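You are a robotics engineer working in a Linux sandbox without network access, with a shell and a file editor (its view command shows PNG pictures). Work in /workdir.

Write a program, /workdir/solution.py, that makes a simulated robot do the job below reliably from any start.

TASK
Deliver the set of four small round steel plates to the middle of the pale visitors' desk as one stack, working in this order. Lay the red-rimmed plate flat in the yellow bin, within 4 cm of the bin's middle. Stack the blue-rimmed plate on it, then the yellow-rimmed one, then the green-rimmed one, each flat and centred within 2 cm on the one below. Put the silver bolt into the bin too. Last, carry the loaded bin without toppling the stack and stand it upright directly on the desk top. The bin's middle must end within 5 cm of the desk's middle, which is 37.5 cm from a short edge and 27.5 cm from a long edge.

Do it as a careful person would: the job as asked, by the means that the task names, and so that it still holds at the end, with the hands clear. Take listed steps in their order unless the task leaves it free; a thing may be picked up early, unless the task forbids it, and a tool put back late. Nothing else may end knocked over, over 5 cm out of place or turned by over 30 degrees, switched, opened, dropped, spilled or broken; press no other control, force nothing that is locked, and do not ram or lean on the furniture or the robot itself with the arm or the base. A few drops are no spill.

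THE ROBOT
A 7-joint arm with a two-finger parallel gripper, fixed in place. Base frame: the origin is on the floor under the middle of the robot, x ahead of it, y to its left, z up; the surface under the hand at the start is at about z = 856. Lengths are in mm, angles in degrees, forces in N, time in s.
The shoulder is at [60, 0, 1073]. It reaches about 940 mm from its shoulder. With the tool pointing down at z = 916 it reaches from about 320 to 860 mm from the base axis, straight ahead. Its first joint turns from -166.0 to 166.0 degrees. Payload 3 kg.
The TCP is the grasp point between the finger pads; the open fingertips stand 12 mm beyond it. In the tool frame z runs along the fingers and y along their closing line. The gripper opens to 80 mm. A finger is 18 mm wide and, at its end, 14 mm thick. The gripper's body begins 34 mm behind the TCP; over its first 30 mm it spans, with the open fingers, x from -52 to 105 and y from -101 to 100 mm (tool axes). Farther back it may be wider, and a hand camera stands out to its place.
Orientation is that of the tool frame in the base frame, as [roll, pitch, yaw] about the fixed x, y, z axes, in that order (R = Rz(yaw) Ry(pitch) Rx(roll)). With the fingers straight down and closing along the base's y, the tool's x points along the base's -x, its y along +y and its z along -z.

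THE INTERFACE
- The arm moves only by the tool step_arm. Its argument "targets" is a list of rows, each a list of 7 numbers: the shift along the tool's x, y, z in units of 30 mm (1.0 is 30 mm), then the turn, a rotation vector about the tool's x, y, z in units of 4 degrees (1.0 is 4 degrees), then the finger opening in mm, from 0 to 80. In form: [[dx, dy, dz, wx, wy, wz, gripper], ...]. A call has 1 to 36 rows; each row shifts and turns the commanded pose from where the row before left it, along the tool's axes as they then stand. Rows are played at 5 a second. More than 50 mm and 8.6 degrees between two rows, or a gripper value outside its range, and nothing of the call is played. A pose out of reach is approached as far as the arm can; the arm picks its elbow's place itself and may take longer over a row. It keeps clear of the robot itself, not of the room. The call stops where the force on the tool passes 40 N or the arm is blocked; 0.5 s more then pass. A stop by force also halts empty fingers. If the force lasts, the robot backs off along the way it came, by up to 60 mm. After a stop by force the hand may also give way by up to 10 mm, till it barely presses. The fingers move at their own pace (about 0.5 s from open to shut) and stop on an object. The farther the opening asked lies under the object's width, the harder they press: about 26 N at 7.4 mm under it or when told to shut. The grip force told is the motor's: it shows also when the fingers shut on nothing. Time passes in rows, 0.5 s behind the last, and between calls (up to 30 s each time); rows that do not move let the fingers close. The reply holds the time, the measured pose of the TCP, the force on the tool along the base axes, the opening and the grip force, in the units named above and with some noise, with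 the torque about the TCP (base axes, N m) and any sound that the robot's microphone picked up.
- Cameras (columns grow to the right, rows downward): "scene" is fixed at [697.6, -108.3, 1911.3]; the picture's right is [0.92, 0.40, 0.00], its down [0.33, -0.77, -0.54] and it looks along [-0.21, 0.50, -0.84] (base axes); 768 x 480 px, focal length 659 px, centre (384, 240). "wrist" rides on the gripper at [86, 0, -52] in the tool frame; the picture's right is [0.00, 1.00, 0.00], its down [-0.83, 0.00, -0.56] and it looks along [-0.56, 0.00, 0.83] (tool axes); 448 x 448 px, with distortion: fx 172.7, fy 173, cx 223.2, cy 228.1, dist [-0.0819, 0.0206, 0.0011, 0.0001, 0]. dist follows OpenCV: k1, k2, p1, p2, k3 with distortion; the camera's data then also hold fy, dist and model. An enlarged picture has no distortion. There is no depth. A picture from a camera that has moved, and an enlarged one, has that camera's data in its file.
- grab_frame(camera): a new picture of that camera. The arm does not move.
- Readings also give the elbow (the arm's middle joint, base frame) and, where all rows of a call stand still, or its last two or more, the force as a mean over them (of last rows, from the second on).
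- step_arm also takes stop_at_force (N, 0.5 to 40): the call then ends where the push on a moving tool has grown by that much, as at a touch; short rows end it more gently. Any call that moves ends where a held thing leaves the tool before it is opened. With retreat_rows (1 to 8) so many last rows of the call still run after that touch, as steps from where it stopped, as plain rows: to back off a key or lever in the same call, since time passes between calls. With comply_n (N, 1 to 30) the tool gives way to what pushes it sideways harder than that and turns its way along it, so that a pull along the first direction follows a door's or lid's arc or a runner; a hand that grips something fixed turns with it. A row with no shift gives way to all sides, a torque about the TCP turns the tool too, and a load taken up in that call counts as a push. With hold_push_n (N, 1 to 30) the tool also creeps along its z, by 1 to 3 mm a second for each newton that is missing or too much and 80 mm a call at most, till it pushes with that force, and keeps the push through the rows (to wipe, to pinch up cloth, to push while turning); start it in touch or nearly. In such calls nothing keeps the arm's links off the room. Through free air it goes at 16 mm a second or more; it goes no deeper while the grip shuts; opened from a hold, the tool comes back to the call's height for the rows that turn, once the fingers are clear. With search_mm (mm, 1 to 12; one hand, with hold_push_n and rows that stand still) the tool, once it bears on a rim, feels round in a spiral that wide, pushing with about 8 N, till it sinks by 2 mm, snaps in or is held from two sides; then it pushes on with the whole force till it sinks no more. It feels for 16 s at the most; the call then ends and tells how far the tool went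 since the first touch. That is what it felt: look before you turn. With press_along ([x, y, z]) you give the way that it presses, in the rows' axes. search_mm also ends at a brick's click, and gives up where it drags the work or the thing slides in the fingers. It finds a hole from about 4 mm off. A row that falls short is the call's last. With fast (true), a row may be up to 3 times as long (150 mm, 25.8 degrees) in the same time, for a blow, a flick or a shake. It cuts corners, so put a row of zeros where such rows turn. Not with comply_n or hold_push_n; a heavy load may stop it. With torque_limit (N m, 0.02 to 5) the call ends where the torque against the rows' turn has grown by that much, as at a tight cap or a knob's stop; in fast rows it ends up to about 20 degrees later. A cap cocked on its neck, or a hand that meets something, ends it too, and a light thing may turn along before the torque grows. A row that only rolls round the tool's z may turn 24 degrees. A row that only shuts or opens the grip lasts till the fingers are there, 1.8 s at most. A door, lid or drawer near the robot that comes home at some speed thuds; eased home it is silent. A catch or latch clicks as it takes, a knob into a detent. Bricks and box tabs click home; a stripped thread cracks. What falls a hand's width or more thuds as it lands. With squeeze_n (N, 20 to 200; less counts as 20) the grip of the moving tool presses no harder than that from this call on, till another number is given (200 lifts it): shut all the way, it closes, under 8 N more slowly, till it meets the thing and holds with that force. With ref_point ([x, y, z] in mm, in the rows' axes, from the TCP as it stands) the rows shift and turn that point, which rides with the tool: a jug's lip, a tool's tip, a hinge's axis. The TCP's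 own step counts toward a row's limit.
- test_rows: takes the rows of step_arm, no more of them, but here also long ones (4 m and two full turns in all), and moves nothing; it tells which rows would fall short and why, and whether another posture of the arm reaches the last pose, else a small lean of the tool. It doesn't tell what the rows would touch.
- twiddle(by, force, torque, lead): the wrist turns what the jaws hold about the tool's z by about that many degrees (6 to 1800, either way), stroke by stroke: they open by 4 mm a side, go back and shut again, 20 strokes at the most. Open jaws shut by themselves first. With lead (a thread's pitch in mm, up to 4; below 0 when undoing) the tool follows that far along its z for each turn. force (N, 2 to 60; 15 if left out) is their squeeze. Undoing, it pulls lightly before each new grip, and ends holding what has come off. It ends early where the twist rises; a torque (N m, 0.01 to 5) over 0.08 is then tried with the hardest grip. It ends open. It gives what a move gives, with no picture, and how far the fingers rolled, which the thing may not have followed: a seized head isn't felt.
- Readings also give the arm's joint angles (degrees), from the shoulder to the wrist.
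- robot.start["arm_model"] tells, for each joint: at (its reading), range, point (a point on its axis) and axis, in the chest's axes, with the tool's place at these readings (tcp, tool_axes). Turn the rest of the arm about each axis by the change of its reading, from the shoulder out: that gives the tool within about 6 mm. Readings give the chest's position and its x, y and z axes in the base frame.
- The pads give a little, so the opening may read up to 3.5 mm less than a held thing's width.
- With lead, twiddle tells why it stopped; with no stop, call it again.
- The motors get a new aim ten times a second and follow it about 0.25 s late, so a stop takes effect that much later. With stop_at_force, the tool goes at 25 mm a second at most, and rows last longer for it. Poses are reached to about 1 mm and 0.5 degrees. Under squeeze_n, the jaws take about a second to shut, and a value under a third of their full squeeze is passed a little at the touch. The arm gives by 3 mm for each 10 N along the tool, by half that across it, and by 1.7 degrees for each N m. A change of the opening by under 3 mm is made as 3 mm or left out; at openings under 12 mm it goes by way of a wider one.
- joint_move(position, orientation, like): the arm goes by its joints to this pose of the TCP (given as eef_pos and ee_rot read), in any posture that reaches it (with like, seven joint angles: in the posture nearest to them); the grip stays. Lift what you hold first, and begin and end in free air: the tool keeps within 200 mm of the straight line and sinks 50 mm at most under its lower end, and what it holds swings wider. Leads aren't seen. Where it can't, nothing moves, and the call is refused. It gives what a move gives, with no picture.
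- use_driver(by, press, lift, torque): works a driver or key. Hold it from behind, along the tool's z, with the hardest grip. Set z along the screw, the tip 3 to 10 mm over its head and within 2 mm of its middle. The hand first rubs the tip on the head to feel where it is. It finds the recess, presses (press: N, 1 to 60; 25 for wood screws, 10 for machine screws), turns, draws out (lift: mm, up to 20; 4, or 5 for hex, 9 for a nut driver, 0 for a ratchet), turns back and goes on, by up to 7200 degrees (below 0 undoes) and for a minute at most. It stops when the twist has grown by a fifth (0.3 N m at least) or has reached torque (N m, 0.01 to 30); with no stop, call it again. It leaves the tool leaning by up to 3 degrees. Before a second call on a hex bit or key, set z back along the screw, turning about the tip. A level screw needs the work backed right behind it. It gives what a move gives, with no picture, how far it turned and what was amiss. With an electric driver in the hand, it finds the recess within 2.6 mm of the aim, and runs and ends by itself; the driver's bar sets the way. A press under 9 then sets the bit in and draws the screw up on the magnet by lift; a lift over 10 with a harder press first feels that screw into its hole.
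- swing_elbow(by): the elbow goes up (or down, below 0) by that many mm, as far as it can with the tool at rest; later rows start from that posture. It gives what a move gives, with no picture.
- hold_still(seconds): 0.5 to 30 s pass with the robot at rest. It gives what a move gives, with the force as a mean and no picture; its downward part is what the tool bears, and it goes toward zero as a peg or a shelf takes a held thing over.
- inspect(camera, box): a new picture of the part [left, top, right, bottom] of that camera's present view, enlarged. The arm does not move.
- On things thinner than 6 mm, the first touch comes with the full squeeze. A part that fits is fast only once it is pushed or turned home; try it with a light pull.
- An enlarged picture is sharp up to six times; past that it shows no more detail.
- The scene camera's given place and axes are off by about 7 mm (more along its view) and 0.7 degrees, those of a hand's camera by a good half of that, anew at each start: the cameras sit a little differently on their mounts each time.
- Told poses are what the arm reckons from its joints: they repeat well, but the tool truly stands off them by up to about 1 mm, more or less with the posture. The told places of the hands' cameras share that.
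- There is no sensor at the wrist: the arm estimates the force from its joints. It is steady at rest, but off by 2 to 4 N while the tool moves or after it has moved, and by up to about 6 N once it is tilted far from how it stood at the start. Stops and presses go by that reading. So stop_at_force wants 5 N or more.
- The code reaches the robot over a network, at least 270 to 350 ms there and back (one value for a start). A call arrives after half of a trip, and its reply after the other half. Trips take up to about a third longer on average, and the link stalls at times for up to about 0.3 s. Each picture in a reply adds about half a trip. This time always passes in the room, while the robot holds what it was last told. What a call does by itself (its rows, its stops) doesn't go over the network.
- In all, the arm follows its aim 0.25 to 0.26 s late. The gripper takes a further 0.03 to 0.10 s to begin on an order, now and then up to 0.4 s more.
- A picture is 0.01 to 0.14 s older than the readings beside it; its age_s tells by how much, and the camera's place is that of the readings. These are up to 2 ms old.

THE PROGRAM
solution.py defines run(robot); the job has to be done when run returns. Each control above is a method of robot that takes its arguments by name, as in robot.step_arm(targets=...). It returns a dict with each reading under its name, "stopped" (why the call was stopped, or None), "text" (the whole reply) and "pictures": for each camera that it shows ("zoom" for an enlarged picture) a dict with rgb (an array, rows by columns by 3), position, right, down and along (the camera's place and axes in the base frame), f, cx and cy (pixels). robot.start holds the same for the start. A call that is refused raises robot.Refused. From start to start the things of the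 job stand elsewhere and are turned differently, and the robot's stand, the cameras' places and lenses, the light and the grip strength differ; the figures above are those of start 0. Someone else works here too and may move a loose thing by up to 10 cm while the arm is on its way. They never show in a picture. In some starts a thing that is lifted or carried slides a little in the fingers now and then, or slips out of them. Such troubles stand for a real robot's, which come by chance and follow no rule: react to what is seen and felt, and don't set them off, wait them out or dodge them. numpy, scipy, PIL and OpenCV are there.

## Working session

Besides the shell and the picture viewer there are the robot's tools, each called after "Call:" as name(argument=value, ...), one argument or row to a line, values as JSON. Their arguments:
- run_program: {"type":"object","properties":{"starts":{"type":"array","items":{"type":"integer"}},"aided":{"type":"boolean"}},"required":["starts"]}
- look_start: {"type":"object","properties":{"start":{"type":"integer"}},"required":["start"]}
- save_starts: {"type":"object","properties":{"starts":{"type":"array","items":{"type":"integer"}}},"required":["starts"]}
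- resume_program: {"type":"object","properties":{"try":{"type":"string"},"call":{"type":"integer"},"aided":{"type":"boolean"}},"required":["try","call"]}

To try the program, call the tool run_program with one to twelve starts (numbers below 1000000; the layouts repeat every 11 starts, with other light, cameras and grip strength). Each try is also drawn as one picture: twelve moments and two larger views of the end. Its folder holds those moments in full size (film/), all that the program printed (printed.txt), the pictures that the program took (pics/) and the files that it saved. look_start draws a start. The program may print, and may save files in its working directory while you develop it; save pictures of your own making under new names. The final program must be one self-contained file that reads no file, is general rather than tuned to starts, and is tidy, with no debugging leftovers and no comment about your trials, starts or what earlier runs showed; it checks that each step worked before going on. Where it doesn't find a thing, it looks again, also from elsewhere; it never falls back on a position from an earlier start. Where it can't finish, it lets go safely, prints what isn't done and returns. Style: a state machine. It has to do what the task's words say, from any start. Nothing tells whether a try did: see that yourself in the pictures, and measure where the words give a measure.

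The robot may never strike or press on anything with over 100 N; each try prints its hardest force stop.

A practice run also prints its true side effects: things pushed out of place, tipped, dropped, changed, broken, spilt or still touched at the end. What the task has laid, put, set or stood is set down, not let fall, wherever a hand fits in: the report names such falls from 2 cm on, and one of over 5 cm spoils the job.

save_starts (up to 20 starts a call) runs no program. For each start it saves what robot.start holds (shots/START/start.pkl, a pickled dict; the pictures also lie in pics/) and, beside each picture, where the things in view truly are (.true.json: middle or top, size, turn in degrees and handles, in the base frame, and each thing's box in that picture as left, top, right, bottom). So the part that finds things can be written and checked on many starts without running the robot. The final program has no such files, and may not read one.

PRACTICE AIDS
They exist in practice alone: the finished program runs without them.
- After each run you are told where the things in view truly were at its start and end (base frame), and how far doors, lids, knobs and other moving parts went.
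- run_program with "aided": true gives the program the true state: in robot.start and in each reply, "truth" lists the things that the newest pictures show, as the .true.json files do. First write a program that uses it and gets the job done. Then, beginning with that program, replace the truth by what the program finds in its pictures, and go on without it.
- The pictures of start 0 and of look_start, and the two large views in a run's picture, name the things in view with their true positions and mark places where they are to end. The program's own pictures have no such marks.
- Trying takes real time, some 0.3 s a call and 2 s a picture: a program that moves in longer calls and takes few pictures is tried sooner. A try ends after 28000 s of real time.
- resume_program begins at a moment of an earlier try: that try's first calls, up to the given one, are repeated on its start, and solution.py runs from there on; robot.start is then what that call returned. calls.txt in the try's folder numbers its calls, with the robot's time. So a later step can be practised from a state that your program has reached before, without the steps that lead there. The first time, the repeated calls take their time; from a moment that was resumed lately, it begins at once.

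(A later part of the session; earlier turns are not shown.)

View /tmp/t.png

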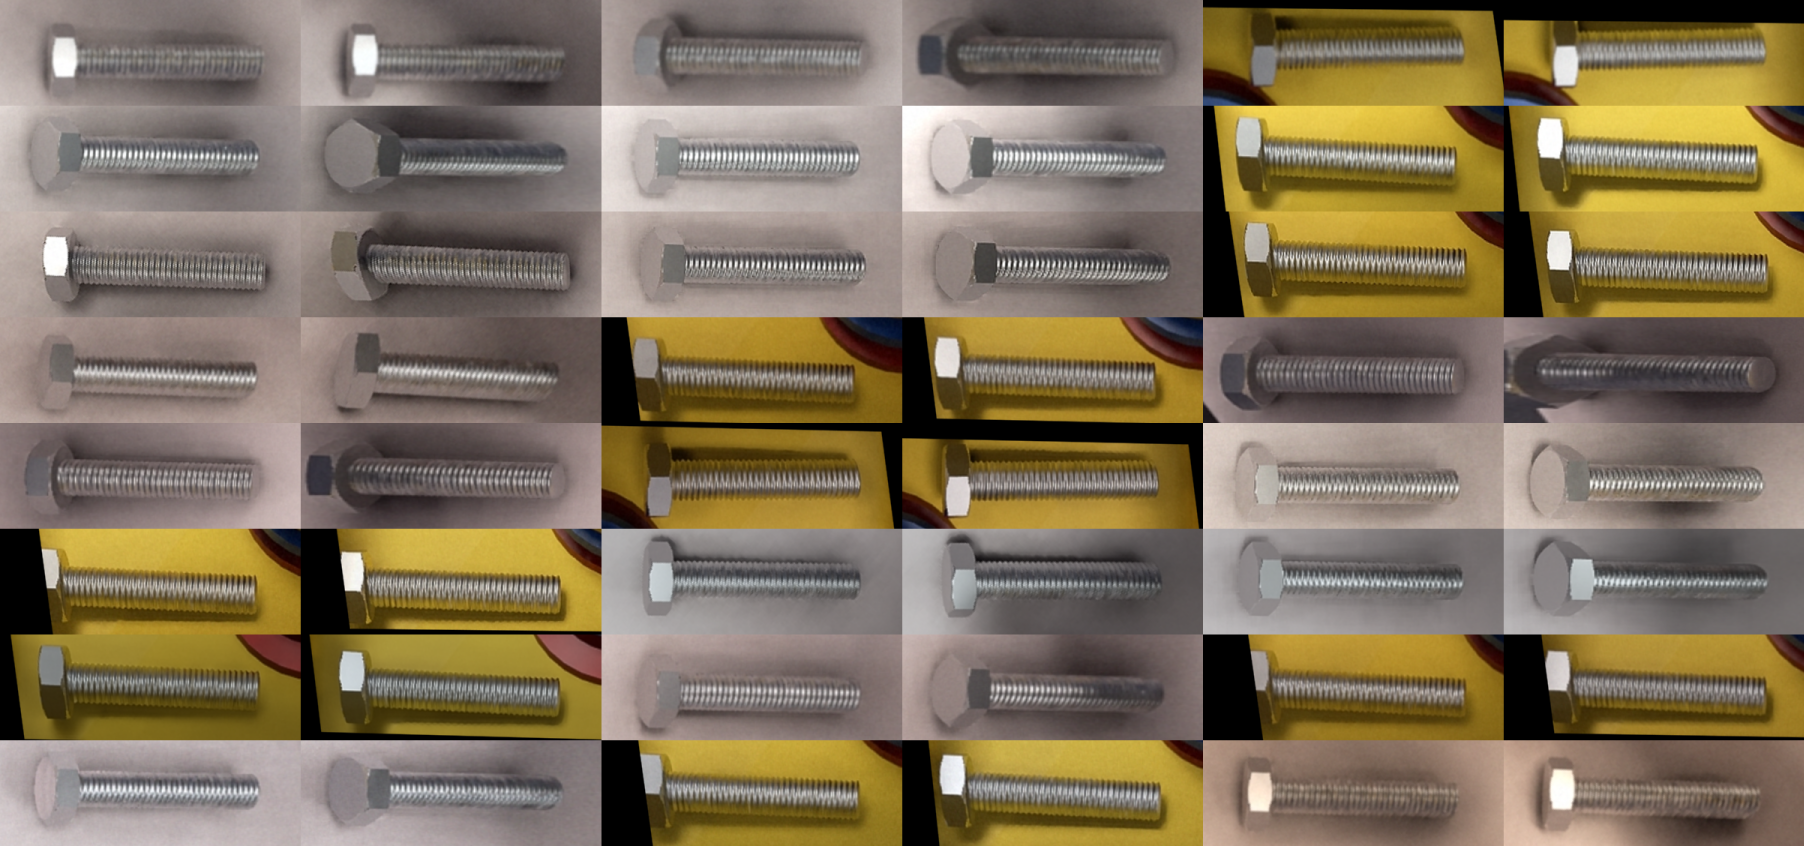

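```bash
cd /workdir && ls && wc -l src/* && cat src/a_base.py src/b_see.py
```

```text
aided.py
aided2.py
aided_lib.py
boltdata.py
build.sh
dev.py
ed.py
exp_head.py
geo.py
harness.py
lay.py
lg.py
old
pics
pp.py
replay.py
runs
shots
show.py
solution.py
src
start0
stats.py
t1.py
t2.py
t3.py
t4.py
t5.py
t6.py
t7.py
t8.py
t_desk.py
tile.py
  171 src/a_base.py
  210 src/b_see.py
  154 src/c_find.py
  211 src/d_arm.py
  438 src/e_job.py
 1184 total
"""Stack four steel plates in the yellow bin, add the bolt, and stand the bin at the desk's middle.

Lengths are in mm and angles in degrees, in the base frame unless said otherwise.
A pose of the hand is [x, y, z, roll, pitch, yaw].
"""
import copy
import itertools
from collections import Counter
from dataclasses import dataclass, replace
from enum import Enum

import cv2
import numpy as np
from scipy import ndimage
from scipy.spatial.transform import Rotation

DESK_Z = 856.0
DESK_HALF = np.array([275.0, 375.0])
TRAVEL_Z = DESK_Z + 200
COLOURS = ("red", "blue", "yellow", "green")
HUES = {"red": (0, 28), "blue": (218, 35), "yellow": (50, 28), "green": (135, 40)}   # middle and spread
PLATE_HEIGHT, FLANGE_HEIGHT, FLANGE_RADIUS, HUB_RADIUS = 12.0, 5.0, 26.7, 20.0
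BIN_FLOOR, BIN_SILL, BIN_RIM, SCALE_HEIGHT = 4.0, 39.0, 70.0, 19.0
SHOULDER = np.array([60.0, 0.0, 1073.0])
WRIST_REACH = 702.0
UP = np.array([0.0, 0.0, 1.0])


# ---------------------------------------------------------------- geometry

def unit(angle):
    return np.array([np.cos(np.radians(angle)), np.sin(np.radians(angle)), 0.0])


def bearing(vector):
    return np.degrees(np.arctan2(vector[1], vector[0]))


def normalised(vectors):
    return vectors / np.linalg.norm(vectors, axis=-1, keepdims=True)


def apart(a, b):
    """Distance as seen from above."""
    return np.linalg.norm((a - b)[..., :2], axis=-1)


def at_height(point, z):
    return np.array([point[0], point[1], z])


def turned(yaw):
    return Rotation.from_euler("z", yaw, degrees=True).as_matrix()


def corners(box):
    """The eight corners of a box given as (x0, x1, y0, y1, z0, z1)."""
    return np.array(list(itertools.product(*np.reshape(box, (3, 2)))), float)


def circle(radius, z, count=32):
    return np.array([radius * unit(angle) + z * UP for angle in np.arange(count) * 360 / count])


def skin(box, step=5.0):
    """Points spread over the faces of a box."""
    ticks = [np.linspace(a, b, int(np.ceil((b - a) / step)) + 1) for a, b in np.reshape(box, (3, 2))]
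    grid = np.stack(np.meshgrid(*ticks, indexing="ij"), -1)
    outer = np.ones(grid.shape[:3], bool)
    outer[1:-1, 1:-1, 1:-1] = False
    return grid[outer]


def exits(origins, directions, boxes):
    """How far along each ray it has left the last box that it meets; 0 if it meets none."""
    low, high = (boxes.T[..., None] - origins.T[:, None]) / (directions.T[:, None] + 1e-9)
    enter, leave = np.minimum(low, high).max(0), np.maximum(low, high).min(0)
    return np.where(enter < leave, leave, 0).max(0, initial=0)


@dataclass
class Thing:
    """Where a rigid thing is: the middle of its underside and its axes (as columns)."""
    origin: np.ndarray
    axes: np.ndarray

    def at(self, points):
        return np.asarray(points, float) @ self.axes.T + self.origin

    def local(self, points):
        return (points - self.origin) @ self.axes

    @property
    def yaw(self):
        return bearing(self.axes[:, 0])

    @property
    def tilt(self):
        return np.degrees(np.arccos(min(1.0, self.axes[2, 2])))


# ---------------------------------------------------------------- shapes

@dataclass
class Outline:
    """The look of a thing: convex parts, each with +1 if the colour lies inside it and -1 if outside."""
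    colour: str
    parts: list
    lowest: float = -1.0   # borders below this height of the thing aren't trusted


@dataclass
class Kind:
    """How a small thing is handled."""
    points: np.ndarray   # its surface
    opening: float       # of the fingers, on the way to it
    release: float       # of the fingers, to let it go
    widths: tuple        # between which the fingers stop on a good grip
    tips: float          # height of the fingertips over its underside


FLANGE = np.vstack([circle(FLANGE_RADIUS, 0), circle(FLANGE_RADIUS, FLANGE_HEIGHT)])
HUB_TOP = circle(HUB_RADIUS, PLATE_HEIGHT)
HUB = np.vstack([circle(HUB_RADIUS, FLANGE_HEIGHT), HUB_TOP])
PLATE = Kind(np.vstack([FLANGE, HUB, circle(10, PLATE_HEIGHT, 8)]), 54, 48, (34, 42), 7.5)
BOLT = Kind(skin((-29, 29, -9, 9, 0, 17)), 40, 16, (5, 13), 1.8)

# The bin's x runs from its low front wall to its rear wall, which has a lip on the inside.
BIN_POINTS = np.vstack([skin(box) for box in (
    (-100, 100, 71, 75, 0, BIN_RIM), (-100, 100, -75, -71, 0, BIN_RIM), (96, 100, -75, 75, 0, BIN_RIM),
    (-100, -96, -75, 75, 0, BIN_SILL), (-100, -96, 58, 75, 0, BIN_RIM), (-100, -96, -75, -58, 0, BIN_RIM),
    (84, 96, -71, 71, 55, 63))])
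SCALE_POINTS = skin((-128, 92, -85, 85, -SCALE_HEIGHT, 0), 7)
STACK_PLACE = (-23, 16, BIN_FLOOR)   # near the middle, where the hand fits between the walls
PORCH = (-175, 12, 0)                # before the low wall
WALL_GRIP = (-18, 73, 55)            # on the wall next to the stack
WALL_WIDTHS = (1.2, 7)

OUTLINES = {colour: Outline(colour, [(FLANGE, 1), (HUB, -1), (HUB_TOP, -1)]) for colour in COLOURS}
RIMS = {colour: Outline(colour, [(FLANGE, 1)]) for colour in COLOURS}   # all that shows of a covered plate
OUTLINES["desk"] = Outline("pale", [(corners((-1, 1, -1, 1, 0, 0))[::2] * [*DESK_HALF, 0], 1)])
OUTLINES["bin"] = Outline("yellow", [
    (np.array([(x, y, top) for x, y in path] + [(0.98 * x, 0.97 * y, 0) for x, y in path]), 1) for path, top in (
        ([(-100, 62), (-100, 70), (-95, 75), (95, 75), (100, 70)], BIN_RIM),
        ([(-100, -62), (-100, -70), (-95, -75), (95, -75), (100, -70)], BIN_RIM),
        ([(95, 75), (100, 70), (100, -70), (95, -75)], BIN_RIM),
        ([(-100, 70), (-100, -70)], BIN_SILL))], lowest=15.0)

# The hand as boxes in the tool frame.
PALM = np.reshape([(-22, 22, -102, 102, -60, -34), (-31, 31, -104, 106, -125, -60), (-52, -29, -15, 15, -83, -46),
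                   (-46, 46, -90, 46, -270, -110)], (-1, 3, 2))
CAMERA = np.reshape([(84, 108, -15, 15, -80, -48), (74, 111, -15, 15, -84, -58), (28, 84, -7, 7, -100, -67)], (-1, 3, 2))
BODY_CORNERS = np.vstack([corners(box) for box in (*PALM, *CAMERA)])


def finger_boxes(gap):
    boxes = []
    for half_width, inner, outer, z0, z1 in ((9.5, 0, 14, -6, 12), (10, 4, 20, -14, -6), (11, 8, 26, -34, -14)):
        inner, outer = gap / 2 + inner, gap / 2 + outer
        boxes += [(-half_width, half_width, inner, outer, z0, z1), (-half_width, half_width, -outer, -inner, z0, z1)]
    return np.reshape(boxes, (-1, 3, 2))


def hand_boxes(gap):
    return np.vstack([PALM, CAMERA, finger_boxes(gap)])


def kind_of(name):
    return BOLT if name == "bolt" else PLATE


# ---------------------------------------------------------------- pictures

class Calibration:
    """What is learnt about a camera: its error on the mount and its colour cast."""

    def __init__(self):
        self.mount = np.zeros(6)
        self.gains = np.ones(3, np.float32)


class View:
    """One picture with the camera that took it; the hand is left out of it."""

    def __init__(self, picture, calibration, tool=None, gap=None):
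        self.picture, self.calibration = picture, calibration
        self.focal = picture["f"]
        self.matrix = np.array([[picture["f"], 0, picture["cx"] - 0.5],
                                [0, picture.get("fy", picture["f"]), picture["cy"] - 0.5], [0, 0, 1]])
        self.distortion = np.array(picture.get("dist", [0] * 5), float)
        self.told_axes = np.array([picture["right"], picture["down"], picture["along"]], float).T
        self.rgb = cv2.GaussianBlur(picture["rgb"].astype(np.float32), (0, 0), 0.7 if self.focal < 300 else 1.2)
        self.clear = np.ones(self.rgb.shape[:2], bool) if tool is None else ~self._hand_pixels(tool, gap)
        self.borders = {}

    @property
    def position(self):
        return self.picture["position"] + self.told_axes @ self.calibration.mount[:3]

    @property
    def axes(self):
        return self.told_axes @ Rotation.from_rotvec(self.calibration.mount[3:]).as_matrix()

    def directions(self, pixels):
        """Unit rays through pixels, in the camera's frame."""
        flat = cv2.undistortPointsIter(np.reshape(pixels, (-1, 1, 2)).astype(float), self.matrix, self.distortion,
                                       None, None, (cv2.TERM_CRITERIA_COUNT, 12, 0))[:, 0]
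        return normalised(np.c_[flat, np.ones(len(flat))])

    def pixels(self, points):
        """Where points appear; those behind the camera get a place far outside the picture."""
        x, y, depth = np.moveaxis((points - self.position) @ self.axes, -1, 0)
        x, y = x / np.maximum(depth, 1), y / np.maximum(depth, 1)
        k1, k2, p1, p2, k3 = self.distortion
        r2 = np.minimum(x * x + y * y, 6)
        radial = 1 + r2 * (k1 + r2 * (k2 + r2 * k3))
        bent = np.stack([x * radial + 2 * p1 * x * y + p2 * (r2 + 2 * x * x),
                         y * radial + 2 * p2 * x * y + p1 * (r2 + 2 * y * y)], -1)
        bent[(depth <= 1) | (r2 >= 6)] = -9
        return bent * np.diag(self.matrix)[:2] + self.matrix[:2, 2]

    def sample(self, layer, points):
        """A layer of the picture at a 2D array of points, and 1 where those points are in clear view."""
        where = self.pixels(points).astype(np.float32)
        seen = cv2.remap(self.clear.astype(np.float32), where, None, cv2.INTER_NEAREST)
        return cv2.remap(layer.astype(np.float32), where, None, cv2.INTER_LINEAR), seen

    def without(self, points):
        """The same view, less the pixels that these points cover."""
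        clear = self.clear.astype(np.uint8)
        radii = 5 * self.focal / np.linalg.norm(points - self.position, axis=1)
        for (column, row), radius in zip(self.pixels(points), radii):
            cv2.circle(clear, (round(column), round(row)), round(radius), 0, -1)
        view = copy.copy(self)
        view.clear, view.borders = clear > 0, {}
        return view

    def _hand_pixels(self, tool, gap):
        height, width = self.rgb.shape[:2]
        grid = np.stack(np.meshgrid(np.arange(1.5, width, 4), np.arange(1.5, height, 4)), -1)
        rays = self.directions(grid) @ self.axes.T @ tool.axes
        hidden = exits(tool.local(self.position[None]), rays, np.vstack([PALM, finger_boxes(gap)]) + [-3, 3]) > 0
        return cv2.resize(hidden.reshape(grid.shape[:2]).astype(np.float32), (width, height)) > 0.1

    def balanced(self):
        gains = self.calibration.gains
        return np.minimum(self.rgb * gains, 255 * gains.min())

    def colour(self, name):
        """A layer that is above zero where the picture has that colour."""
        rgb = self.balanced()
        hue, spread = np.radians(HUES[name])
        phases = np.radians([0, 120, 240]) - hue
        along, across = rgb @ np.cos(phases), rgb @ np.sin(phases)
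        return (along - np.abs(across) / np.tan(spread) - 0.12 * rgb.max(2) - 3).astype(np.float32)

    def paleness(self):
        """The darkest channel, as a share of the brightest large surface in view."""
        grey = self.balanced().min(2)
        return grey / np.percentile(grey[self.clear], 96)

    def edges(self, name):
        """Rays to the border of a colour (or of 'pale' things), and the directions that lead out of it."""
        if name not in self.borders:
            layer = self.paleness() if name == "pale" else self.colour(name)
            high, low = cv2.dilate(layer, np.ones((5, 5))), cv2.erode(layer, np.ones((5, 5)))
            usable = self.clear & ((high > 0.6) & (low < 0.8 * high) if name == "pale" else (high > 3) & (low < 0))
            slope = np.gradient(cv2.GaussianBlur(layer, (0, 0), 1.0))
            layer, found = layer - (high + low) / 2, []
            for down, right in ((0, 1), (1, 0)):
                beyond = np.roll(layer, (-down, -right), (0, 1))
                row, col = np.nonzero(((layer * beyond < 0) & usable)[:-1, :-1])
                share = layer[row, col] / (layer - beyond)[row, col]
                found.append(np.c_[col + right * share, row + down * share, slope[1][row, col], slope[0][row, col]])
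            found = np.vstack(found + [[0, 0, 1, 0]])
            rays = self.directions(found[:, :2])
            outward = self.directions(found[:, :2] - normalised(found[:, 2:] + 1e-9)) - rays
            self.borders[name] = rays, normalised(outward)
        rays, outward = self.borders[name]
        return rays @ self.axes.T, outward @ self.axes.T


def match_outline(view, thing, outline, gate):
    """Pair the colour's border with the thing's outline.

    Gives, for each pair within the gate, the gap (as an angle), the outline's normal, the point on the outline
    (from the camera) and the number of the outline's edge.
    """
    rays, outward = view.edges(outline.colour)
    middle = thing.origin - view.position
    distance = np.linalg.norm(middle)
    size = max(np.linalg.norm(part, axis=1).max() for part, _ in outline.parts) + gate
    if size < distance:
        near = rays @ middle > np.sqrt(distance ** 2 - size ** 2)
        rays, outward = rays[near], outward[near]
    best = np.full(len(rays), gate / distance + 0.7 / view.focal)
    gaps, normals, points, numbers = np.zeros(len(rays)), 0 * rays, 0 * rays, np.full(len(rays), -1)
    for index, (part, sign) in enumerate(outline.parts):
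        hull = thing.at(part) - view.position
        ring = cv2.convexHull((hull[:, :2] / np.maximum(-hull[:, 2:], 1)).astype(np.float32), returnPoints=False)[:, 0]
        start, along = hull[ring], hull[np.roll(ring, -1)] - hull[ring]
        normal = normalised(np.cross(start, along))
        normal *= -np.sign(normal @ hull.mean(0))[:, None]
        edge = (rays @ normal.T).argmax(1)
        normal, start, along = normal[edge], start[edge], along[edge]
        gap = (rays * normal).sum(1)
        better = (np.abs(gap) < best) & (sign * (outward * normal).sum(1) > 0.75)
        across = np.cross(rays, normal)
        share = np.clip(-(start * across).sum(1) / ((along * across).sum(1) + 1e-9), 0, 1)
        best[better], gaps[better], normals[better] = np.abs(gap[better]), gap[better], normal[better]
        points[better], numbers[better] = (start + share[:, None] * along)[better], 100 * index + ring[edge[better]]
    paired = (numbers >= 0) & (thing.local(points + view.position)[:, 2] > outline.lowest)
    return gaps[paired], normals[paired], points[paired], numbers[paired]


def fit_outlines(views, models, gates, calibrate=False):
    """Move things till their outlines lie on the colour borders in all views.

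    A model is (thing, outline, freedom); freedom tells how far its shift and its turn, about the base
    axes, are expected to change. With calibrate, the camera's mount is corrected along with them.
    """
    freedom = np.concatenate([np.r_[f[:3], np.radians(f[3:])] for *_, f in models]
                             + [np.r_[[4.0] * 3, [0.01] * 3] * calibrate])
    total = np.zeros(len(freedom))
    for gate in gates:
        normal_matrix, pull = np.eye(len(freedom)), -total
        for view, (index, (thing, outline, _)) in itertools.product(views, enumerate(models)):
            gaps, normals, points, _ = match_outline(view, thing, outline, gate)
            ranges = np.linalg.norm(points, axis=1, keepdims=True)
            rows = np.zeros((len(gaps), len(freedom)))
            lever = points + view.position - thing.origin
            rows[:, 6 * index:6 * index + 6] = np.c_[normals, np.cross(lever, normals)] / ranges
            rows[:, -6:] = -np.c_[normals @ view.told_axes, np.cross(points, normals) @ view.axes] / ranges
            rows *= freedom
            noise = 0.5 / view.focal + 0.3 / ranges[:, 0]
            tolerance = 0.4 * gate / ranges[:, 0] + 0.3 / view.focal
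            weights = min(1, 60 / max(len(gaps), 1)) / noise ** 2 / (1 + (gaps / tolerance) ** 2)
            normal_matrix += rows.T @ (rows * weights[:, None])
            pull = pull + rows.T @ (gaps * weights)
        step = np.linalg.solve(normal_matrix, pull)
        total += step
        *moves, mount = (step * freedom).reshape(-1, 6)
        for (thing, *_), move in zip(models, moves):
            thing.origin = thing.origin + move[:3]
            thing.axes = Rotation.from_rotvec(move[3:]).as_matrix() @ thing.axes
        views[0].calibration.mount += mount


def plan_grid(frame, half, step, z):
    """Points of a level grid at height z, around a frame's origin and along its axes."""
    ticks = [np.arange(-h, h + step / 2, step) for h in half]
    x, y = np.meshgrid(*ticks, indexing="ij")
    grid = x[..., None] * unit(frame.yaw) + y[..., None] * unit(frame.yaw + 90) + frame.origin
    grid[..., 2] = z
    return grid


def bar_kernel(length, width, angle, step):
    """A rectangle turned by an angle, as a filter on a plan grid."""
    reach = int(np.hypot(length, width) / 2 / step) + 1
    x, y = np.mgrid[-reach:reach + 1, -reach:reach + 1] * step
    cos, sin = unit(angle)[:2]
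    inside = np.minimum(length / 2 - np.abs(x * cos + y * sin), width / 2 - np.abs(y * cos - x * sin))
    return np.clip(inside / step + 0.5, 0, 1).astype(np.float32)


def filtered(layer, kernel):
    return cv2.filter2D(layer, -1, kernel, borderType=cv2.BORDER_CONSTANT)


def peak(layer):
    return np.unravel_index(layer.argmax(), layer.shape)


def best_rectangle(evidence, grid, size, step):
    """The place and turn of a rectangle that covers the most evidence."""
    scores = np.array([filtered(evidence, bar_kernel(*size, angle, step)) for angle in range(0, 180, 2)])
    turn, *cell = peak(scores)
    return grid[tuple(cell)].copy(), 2.0 * turn + bearing(grid[1, 0] - grid[0, 0]), scores.max() * step ** 2 / np.prod(size)
```

```bash
cd /workdir && cat src/c_find.py src/d_arm.py
```

```text
# ---------------------------------------------------------------- finding things

ON_LEVEL = np.array([20, 20, 0, 0, 0, 0.0])
UPRIGHT = np.array([30, 30, 0, 0, 0, 6.0])
ANYHOW = np.array([20, 20, 10, 25, 25, 0.0])


def find_desk(views):
    """The desk top, roughly; its x axis points away from the robot, across the short way."""
    grid = plan_grid(Thing(SHOULDER, np.eye(3)), (1200, 1200), 12, DESK_Z)
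    evidence = np.zeros(grid.shape[:2], np.float32)
    for view in views:
        layer = np.where(view.paleness() > 0.72, 1, np.where(view.colour("yellow") > 0, 0.3, -0.4))
        evidence += np.prod(view.sample(layer, grid), 0) / len(views)
    origin, yaw, score = best_rectangle(evidence, grid, 2 * DESK_HALF, 12)
    if score < 0.2:
        return None
    return Thing(origin, turned(yaw if unit(yaw) @ (origin - SHOULDER) > 0 else yaw + 180))


def balance_colours(views, desk):
    """Take the colour cast out, so that the desk top is grey."""
    grid = plan_grid(desk, DESK_HALF - 20, 10, DESK_Z)
    colours = []
    for view in views:
        rgb, seen = view.sample(view.rgb, grid)
        colours.append(rgb[(seen > 0) & (rgb.max(2) < 245) & (rgb.min(2) > 0.55 * np.median(rgb[seen > 0]))])
        view.borders.clear()
    colours = np.vstack(colours)
    views[0].calibration.gains = np.median(colours[:, 1:2] / colours, 0)


def fit_bin(views, guess, freedom):
    """The bin near a guess, and how many points of the yellow border bear it out."""
    tray = replace(guess)
    fit_outlines(views, [(tray, OUTLINES["bin"], freedom)], (20, 15, 10, 8, 5, 4, 3, 2, 2))
    return tray, sum(len(match_outline(view, tray, OUTLINES["bin"], 1.5)[0]) for view in views)


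def find_bin(views, desk):
    grid = plan_grid(desk, DESK_HALF + 60, 6, DESK_Z + 40)
    samples = np.array([view.sample(view.colour("yellow") > 0, grid) for view in views])
    share = samples.prod(1).sum(0) / np.maximum(samples[:, 1].sum(0), 1)
    origin, yaw, _ = best_rectangle(share ** 2 - 0.5, grid, (200, 150), 6)
    fits = [fit_bin(views, Thing(origin - 30 * UP, turned(yaw + turn)), np.array([20, 20, 10, 2, 2, 10]))
            for turn in (0, 90, 180, 270)]
    tray, support = max(fits, key=lambda fit: fit[1])
    return tray if support > 400 else None


def ring_kernel(inner, outer, step):
    x, y = np.mgrid[-44:45:step, -44:45:step]
    ring = ((np.hypot(x, y) >= inner) & (np.hypot(x, y) <= outer)).astype(np.float32)
    return ring / ring.sum()


def best_places(scores, grid, least, count):
    """The highest peaks of a score, well apart from each other."""
    places = []
    while len(places) < count and scores.max() > least:
        places.append(grid[peak(scores)])
        scores = np.where(apart(grid, places[-1]) < 30, 0, scores)
    return places


def fit_plate(views, colour, guess, freedom, covered=False):
    """The plate near a guess, and how many edges of its outline lie on its colour's border."""
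    plate, outline = replace(guess), (RIMS if covered else OUTLINES)[colour]
    fit_outlines(views, [(plate, outline, ON_LEVEL)], (9, 6, 4))
    fit_outlines(views, [(plate, outline, freedom)], (5, 4, 3, 2, 2, 1.5, 1.5))
    return plate, sum(len(set(match_outline(view, plate, outline, 1.0)[3])) for view in views)


def find_plate(views, colour, frame, half, levels, freedom):
    """The best ring of that colour round a hub without it, in an area and on one of some levels."""
    kernel = ring_kernel(20, 28, 2) - ring_kernel(0, 14, 2) - 0.3 * ring_kernel(36, 44, 2)
    grids = np.array([plan_grid(frame, half, 2, level + 7) for level in levels])
    scores = np.zeros(grids.shape[:3], np.float32)
    for view in views:
        mask = view.colour(colour) > 0
        for score, grid in zip(scores, grids):
            score += np.maximum(filtered(np.prod(view.sample(mask, grid), 0), kernel), -0.1)
    fits = [fit_plate(views, colour, Thing(place - 7 * UP, np.eye(3)), freedom)
            for place in best_places(scores, grids, 0.12, 3)]
    plate, support = max(fits, key=lambda fit: fit[1], default=(None, 0))
    return plate if support >= 25 + 5 * len(views) else None


def bolt_guesses(views, frame, half, level):
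    """The likeliest places for a small bar that stands out from plain ground, with their scores."""
    step = 2.5
    grid = plan_grid(frame, half, step, level + 6)
    contrasts = []
    for view in views:
        pale, seen = view.sample(view.paleness(), grid)
        grey = np.clip(200 + 80 * np.log(pale + 0.1), 0, 255).astype(np.uint8)
        contrasts.append(seen * np.clip((np.abs(grey - cv2.medianBlur(grey, 15).astype(np.float32)) - 2) / 10, 0, 1))
    contrast = np.sort(contrasts, 0)[-min(2, len(views))]
    scores = np.zeros_like(contrast)
    for angle in range(0, 180, 15):
        bar, near, far = (bar_kernel(*size, angle, step) for size in ((58, 11), (62, 22), (80, 40)))
        around = (filtered(contrast, far) - filtered(contrast, near)) / (far.sum() - near.sum())
        scores = np.maximum(scores, filtered(contrast, bar / bar.sum()) - 1.5 * around)
    return [place - 6 * UP for place in best_places(scores, grid, 0.2, 3)]


def fit_bolt(view, guess):
    """The bolt near a guess, told by the ripple of its thread in an enlarged picture."""
    step = 0.7
    grid = plan_grid(Thing(guess, np.eye(3)), (56, 56), step / 2, guess[2] + 8)
    grey, seen = view.sample(np.log(view.picture["rgb"].mean(2) + 25), grid)
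    ripple = np.abs(cv2.GaussianBlur(grey, (0, 0), 0.7) - cv2.GaussianBlur(grey, (0, 0), 1.6))
    ripple = (cv2.blur(ripple, (4, 4)) * cv2.erode(seen, np.ones((9, 9))))[::2, ::2]
    if not ripple.any():
        return None
    grid, plain = grid[::2, ::2], np.median(ripple[ripple > 0])
    rough = np.clip((ripple - 1.5 * plain) / (plain + 0.008), 0, 1).astype(np.float32)
    thread = cv2.medianBlur(cv2.medianBlur(rough, 5), 5)
    scores = []
    for angle in range(0, 180, 3):
        bar, around = bar_kernel(50, 9, angle, step), bar_kernel(60, 20, angle, step)
        scores.append((4 * filtered(thread, bar) - filtered(thread, around)) / (3 * bar.sum()))
    turn, *cell = peak(np.array(scores))
    return Thing(grid[tuple(cell)] - 8 * UP, turned(3.0 * turn)) if np.max(scores) > 0.55 else None


def find_clutter(views, desk, known):
    """Points on whatever stands on the desk beside the known points.

    That is the space through which no view sees the bare top and, since a pale lid looks like the top,
    also each upright side that two views see.
    """
    step, half, bare, unknown, covered = 5, DESK_HALF - 10, 0, 1, 2
    grid = plan_grid(desk, half, step, DESK_Z)
    voxels = grid + np.arange(0, 170, step)[:, None, None, None] * UP
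    sights = []
    for view in views:
        pale, seen = view.sample(view.paleness(), grid)
        yellow, _ = view.sample(view.colour("yellow"), grid)
        sight = np.where((seen == 0) | (yellow > 10), unknown, np.where(pale > 0.55, bare, covered))
        rays = voxels - view.position
        cells = (desk.local(view.position + rays * (DESK_Z - view.position[2]) / rays[..., 2:])[..., :2] + half) / step
        sights.append(ndimage.map_coordinates(sight, np.moveaxis(cells, -1, 0), order=0, cval=unknown))
    sights = np.array(sights)
    free = np.ones(grid.shape[:2], bool)
    free[tuple(np.clip((desk.local(known)[:, :2] + half) / step, 0, 2 * half / step).round().astype(int).T)] = False
    sides = (np.cumprod(sights == covered, 1).sum(0) >= 2) & (ndimage.distance_transform_edt(free) * step > 20)
    hull = (sights != bare).all(0)
    feet = ndimage.binary_opening(hull[0] & sides[0], np.ones((5, 5)))
    solid = sides | ndimage.binary_propagation(sides, mask=hull & (ndimage.distance_transform_edt(~feet) * step <= 25))
    points = voxels[solid & ~ndimage.binary_erosion(solid)] + step * UP
    return points[points[:, 2] > DESK_Z + 30]


# ---------------------------------------------------------------- the arm

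class Trouble(Exception):
    """A move didn't end as planned."""


class Touched(Trouble):
    """The hand met something."""


class Slipped(Trouble):
    """What the hand held has left it."""


def twist(pose):
    """About where the last joint stands."""
    return bearing(pose[:3] - SHOULDER) + 180 - pose[5]


def hand_pose(point, yaw, pitch=0.0, roll=180.0):
    """A pose whose yaw is counted the way that the last joint can turn."""
    pose = np.array([*point, roll % 360, pitch, yaw], float)
    pose[5] += 360 * round((twist(pose) + 46) / 360)
    return pose


def shifted(pose, shift):
    return pose + np.r_[shift, 0, 0, 0]


def tool_frame(pose):
    return Thing(pose[:3], Rotation.from_euler("xyz", pose[3:], degrees=True).as_matrix())


def wrist_centre(pose):
    along = tool_frame(pose).axes[:, 2]
    top = pose[:3] - 207 * along
    outward = top - SHOULDER
    return top - 88 * normalised(outward - along * (outward @ along))


def overreach(pose):
    return np.linalg.norm(wrist_centre(pose) - SHOULDER) - WRIST_REACH


def in_reach(pose):
    return -192 < twist(pose) < 100 and overreach(pose) < 0 and apart(pose[:3], SHOULDER) > 290


def pulled_in(pose):
    """The pose, drawn toward the robot as far as its reach demands."""
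    while overreach(pose) > 0:
        pose = shifted(pose, -(overreach(pose) + 0.5) * unit(bearing(pose[:3] - SHOULDER)))
    return pose


def between(poses, step, turn):
    """Poses along a path, no more than a step and a turn apart."""
    way = [poses[0]]
    for start, end in zip(poses, poses[1:]):
        count = int(np.ceil(max(1, np.linalg.norm((end - start)[:3]) / step, np.abs(end - start)[3:].sum() / turn)))
        way += list(np.linspace(start, end, count + 1)[1:])
    return np.array(way)


def grip_pose(kind, thing, yaw, lean):
    """The hand on a thing, leaning about the fingers' closing line; it tilts as the thing does."""
    normal = thing.axes[:, 2]
    tilt = Rotation.from_rotvec(normalised(np.cross(UP, normal) + 1e-9) * thing.tilt, degrees=True)
    roll, pitch, yaw = (tilt * Rotation.from_euler("xyz", [180, lean, yaw], degrees=True)).as_euler("xyz", degrees=True)
    height = kind.tips + unit(abs(lean)) @ [12, 9.5, 0]
    return hand_pose(thing.origin + height * normal, yaw, pitch, roll)


class Arm:
    """Moves the hand through poses, and takes pictures with its camera."""

    def __init__(self, robot):
        self.robot, self.reading, self.opening = robot, robot.start, 80
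        self.calibration = Calibration()

    @property
    def pose(self):
        roll, pitch, yaw = self.reading["ee_rot"]
        return hand_pose(self.reading["eef_pos"], yaw, pitch, roll)

    @property
    def gap(self):
        return self.reading["finger_gap"]

    def play(self, rows, **options):
        for first in range(0, len(rows), 36):
            try:
                self.reading = self.robot.step_arm(targets=np.array(rows[first:first + 36], float).tolist(), **options)
            except self.robot.Refused as refusal:
                raise Trouble(str(refusal))
            stopped = self.reading["stopped"]
            if stopped:
                raise (Slipped if "left the tool" in stopped else Touched)(stopped)

    def move(self, *poses, opening=None, step=45.0, turn=8.0, **options):
        self.opening = self.opening if opening is None else opening
        way = between([self.pose, *poses], step, turn)
        way = between([way[0], *map(pulled_in, way[1:])], 49, 8.5)
        frames = [tool_frame(pose) for pose in way]
        self.play([[*a.local(b.origin) / 30, *Rotation.from_matrix(a.axes.T @ b.axes).as_rotvec(degrees=True) / 4,
                    self.opening] for a, b in zip(frames, frames[1:])], **options)
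        if np.abs(self.pose - way[-1]).max() > 8:
            raise Trouble("the arm fell short of its aim")

    def feel_to(self, pose, slack):
        """Go gently to a pose; a touch within the slack of it is no trouble."""
        try:
            self.move(pose, step=4, stop_at_force=8)
        except Touched:
            if np.linalg.norm((self.pose - pose)[:3]) > slack:
                raise

    def set_fingers(self, opening):
        self.opening = opening
        self.play([[0, 0, 0, 0, 0, 0, opening]])

    def rise(self):
        if self.pose[2] < TRAVEL_Z - 5:
            self.move(shifted(self.pose, (TRAVEL_Z - self.pose[2]) * UP), step=30)

    def travel(self, pose):
        """Go with the empty hand to a pose that is clear of everything on the desk."""
        self.rise()
        self.move(pose, opening=80)

    def view(self, picture):
        return View(picture, self.calibration, tool_frame(self.pose), self.gap)

    def look(self):
        return self.view(self.robot.grab_frame(camera="wrist")["pictures"]["wrist"])

    def look_closely(self, point):
        """The whole picture, and the part round a point enlarged."""
        whole = self.look()
        half = int(np.clip(70 * whole.focal / np.linalg.norm(point - whole.position), 38, 120))
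        middle = np.clip(whole.pixels(point[None])[0], half, np.array(whole.rgb.shape[1::-1]) - half).astype(int)
        reply = self.robot.inspect(camera="wrist", box=np.r_[middle - half, middle + half].tolist())
        return [whole, self.view(reply["pictures"]["zoom"])]


# ---------------------------------------------------------------- planning

class Room:
    """What the hand has to keep clear of: the desk top, points on the things on it, and the space behind it."""

    def __init__(self, desk, points):
        self.desk, self.points = desk, points[np.argsort(-points[:, 2])]
        self.tops = self.points[np.unique(self.points[:, :2] // 5, axis=0, return_index=True)[1]]

    def clearance(self, pose, boxes):
        tool = tool_frame(pose)
        points = self.points[(apart(self.points, pose[:3]) < 200) & (self.points[:, 2] > pose[2] - 45)]
        local, (low, high) = tool.local(points).T[:, None], boxes.T[..., None]
        outside = np.maximum(low - local, local - high)
        distances = np.sqrt((np.maximum(outside, 0) ** 2).sum(0)) + np.minimum(outside.max(0), 0)
        body = self.desk.local(tool.at(BODY_CORNERS))
        return min(distances.min(initial=99), np.linalg.norm(points - wrist_centre(pose), axis=1).min(initial=199) - 55,
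                   body[:, 2].min(), DESK_HALF[0] + 50 - body[:, 0].max())

    def choose(self, options, boxes, wanted=14.0):
        """Of options (cost, pose, ...), the best one that the hand can come down to, or None."""
        best, best_cost = None, np.inf
        for option in sorted(options, key=lambda option: option[0]):
            cost, pose = option[:2]
            if cost >= best_cost:
                break
            if not in_reach(pose) or not in_reach(shifted(pose, 60 * UP)):
                continue
            clear = wanted
            for height in (0, 20, 45):
                if clear > 0 and cost + wanted - clear < best_cost:
                    clear = min(clear, self.clearance(shifted(pose, height * UP), boxes))
            cost += wanted - clear + 8 * max(0, 6 - clear)
            if clear > 0 and cost < best_cost:
                best, best_cost = option, cost
        return best

    def lowest(self, pose, boxes, margin=10.0):
        """The least height of a pose at which the boxes pass over everything."""
        tool, boxes = tool_frame(pose), boxes + [-margin, margin]
        tool.origin = tool.origin + (DESK_Z - tool.at(corners(boxes[-1]))[:, 2].min()) * UP
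        tops = tool.local(self.tops[apart(self.tops, tool.origin - 70 * tool.axes[:, 2]) < 160])
        return tool.origin[2] + exits(tops, -tool.axes[2:], boxes).max(initial=0)

    def route(self, start, goal, boxes, porch=None):
        """A low way for a load, the last of the boxes, from over one pose to over another.

        It may bend round what is in the way, and may come in by a porch, where the hand has done turning.
        """
        def along(*stops):
            way = between(stops, 12.5, 4)
            heights = np.array([self.lowest(pose, boxes) for pose in way])
            heights[[0, -1]] = np.maximum(heights[[0, -1]], [start[2] + 10, goal[2] + 10])
            heights, index = ndimage.maximum_filter1d(heights, 3), np.arange(len(way))
            way[:, 2] = (heights - 15 * np.abs(index[:, None] - index)).max(1)
            return way

        last = [goal] if porch is None else [np.r_[porch[:2], goal[2:]], goal]
        bends = [shifted((start + last[0]) / 2, length * unit(angle)) for length in (60, 120) for angle in range(0, 360, 45)]
        ways = [along(start, goal), along(start, *last)]
        ways += [along(start, bend, *last) for bend in bends if (np.abs(self.desk.local(bend[:3]))[:2] < DESK_HALF - 50).all()]
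        way = min(ways, key=lambda way: np.sum((way[:, 2] - DESK_Z - 10) ** 2))
        return [*way[:-1:2], way[-1]]
```

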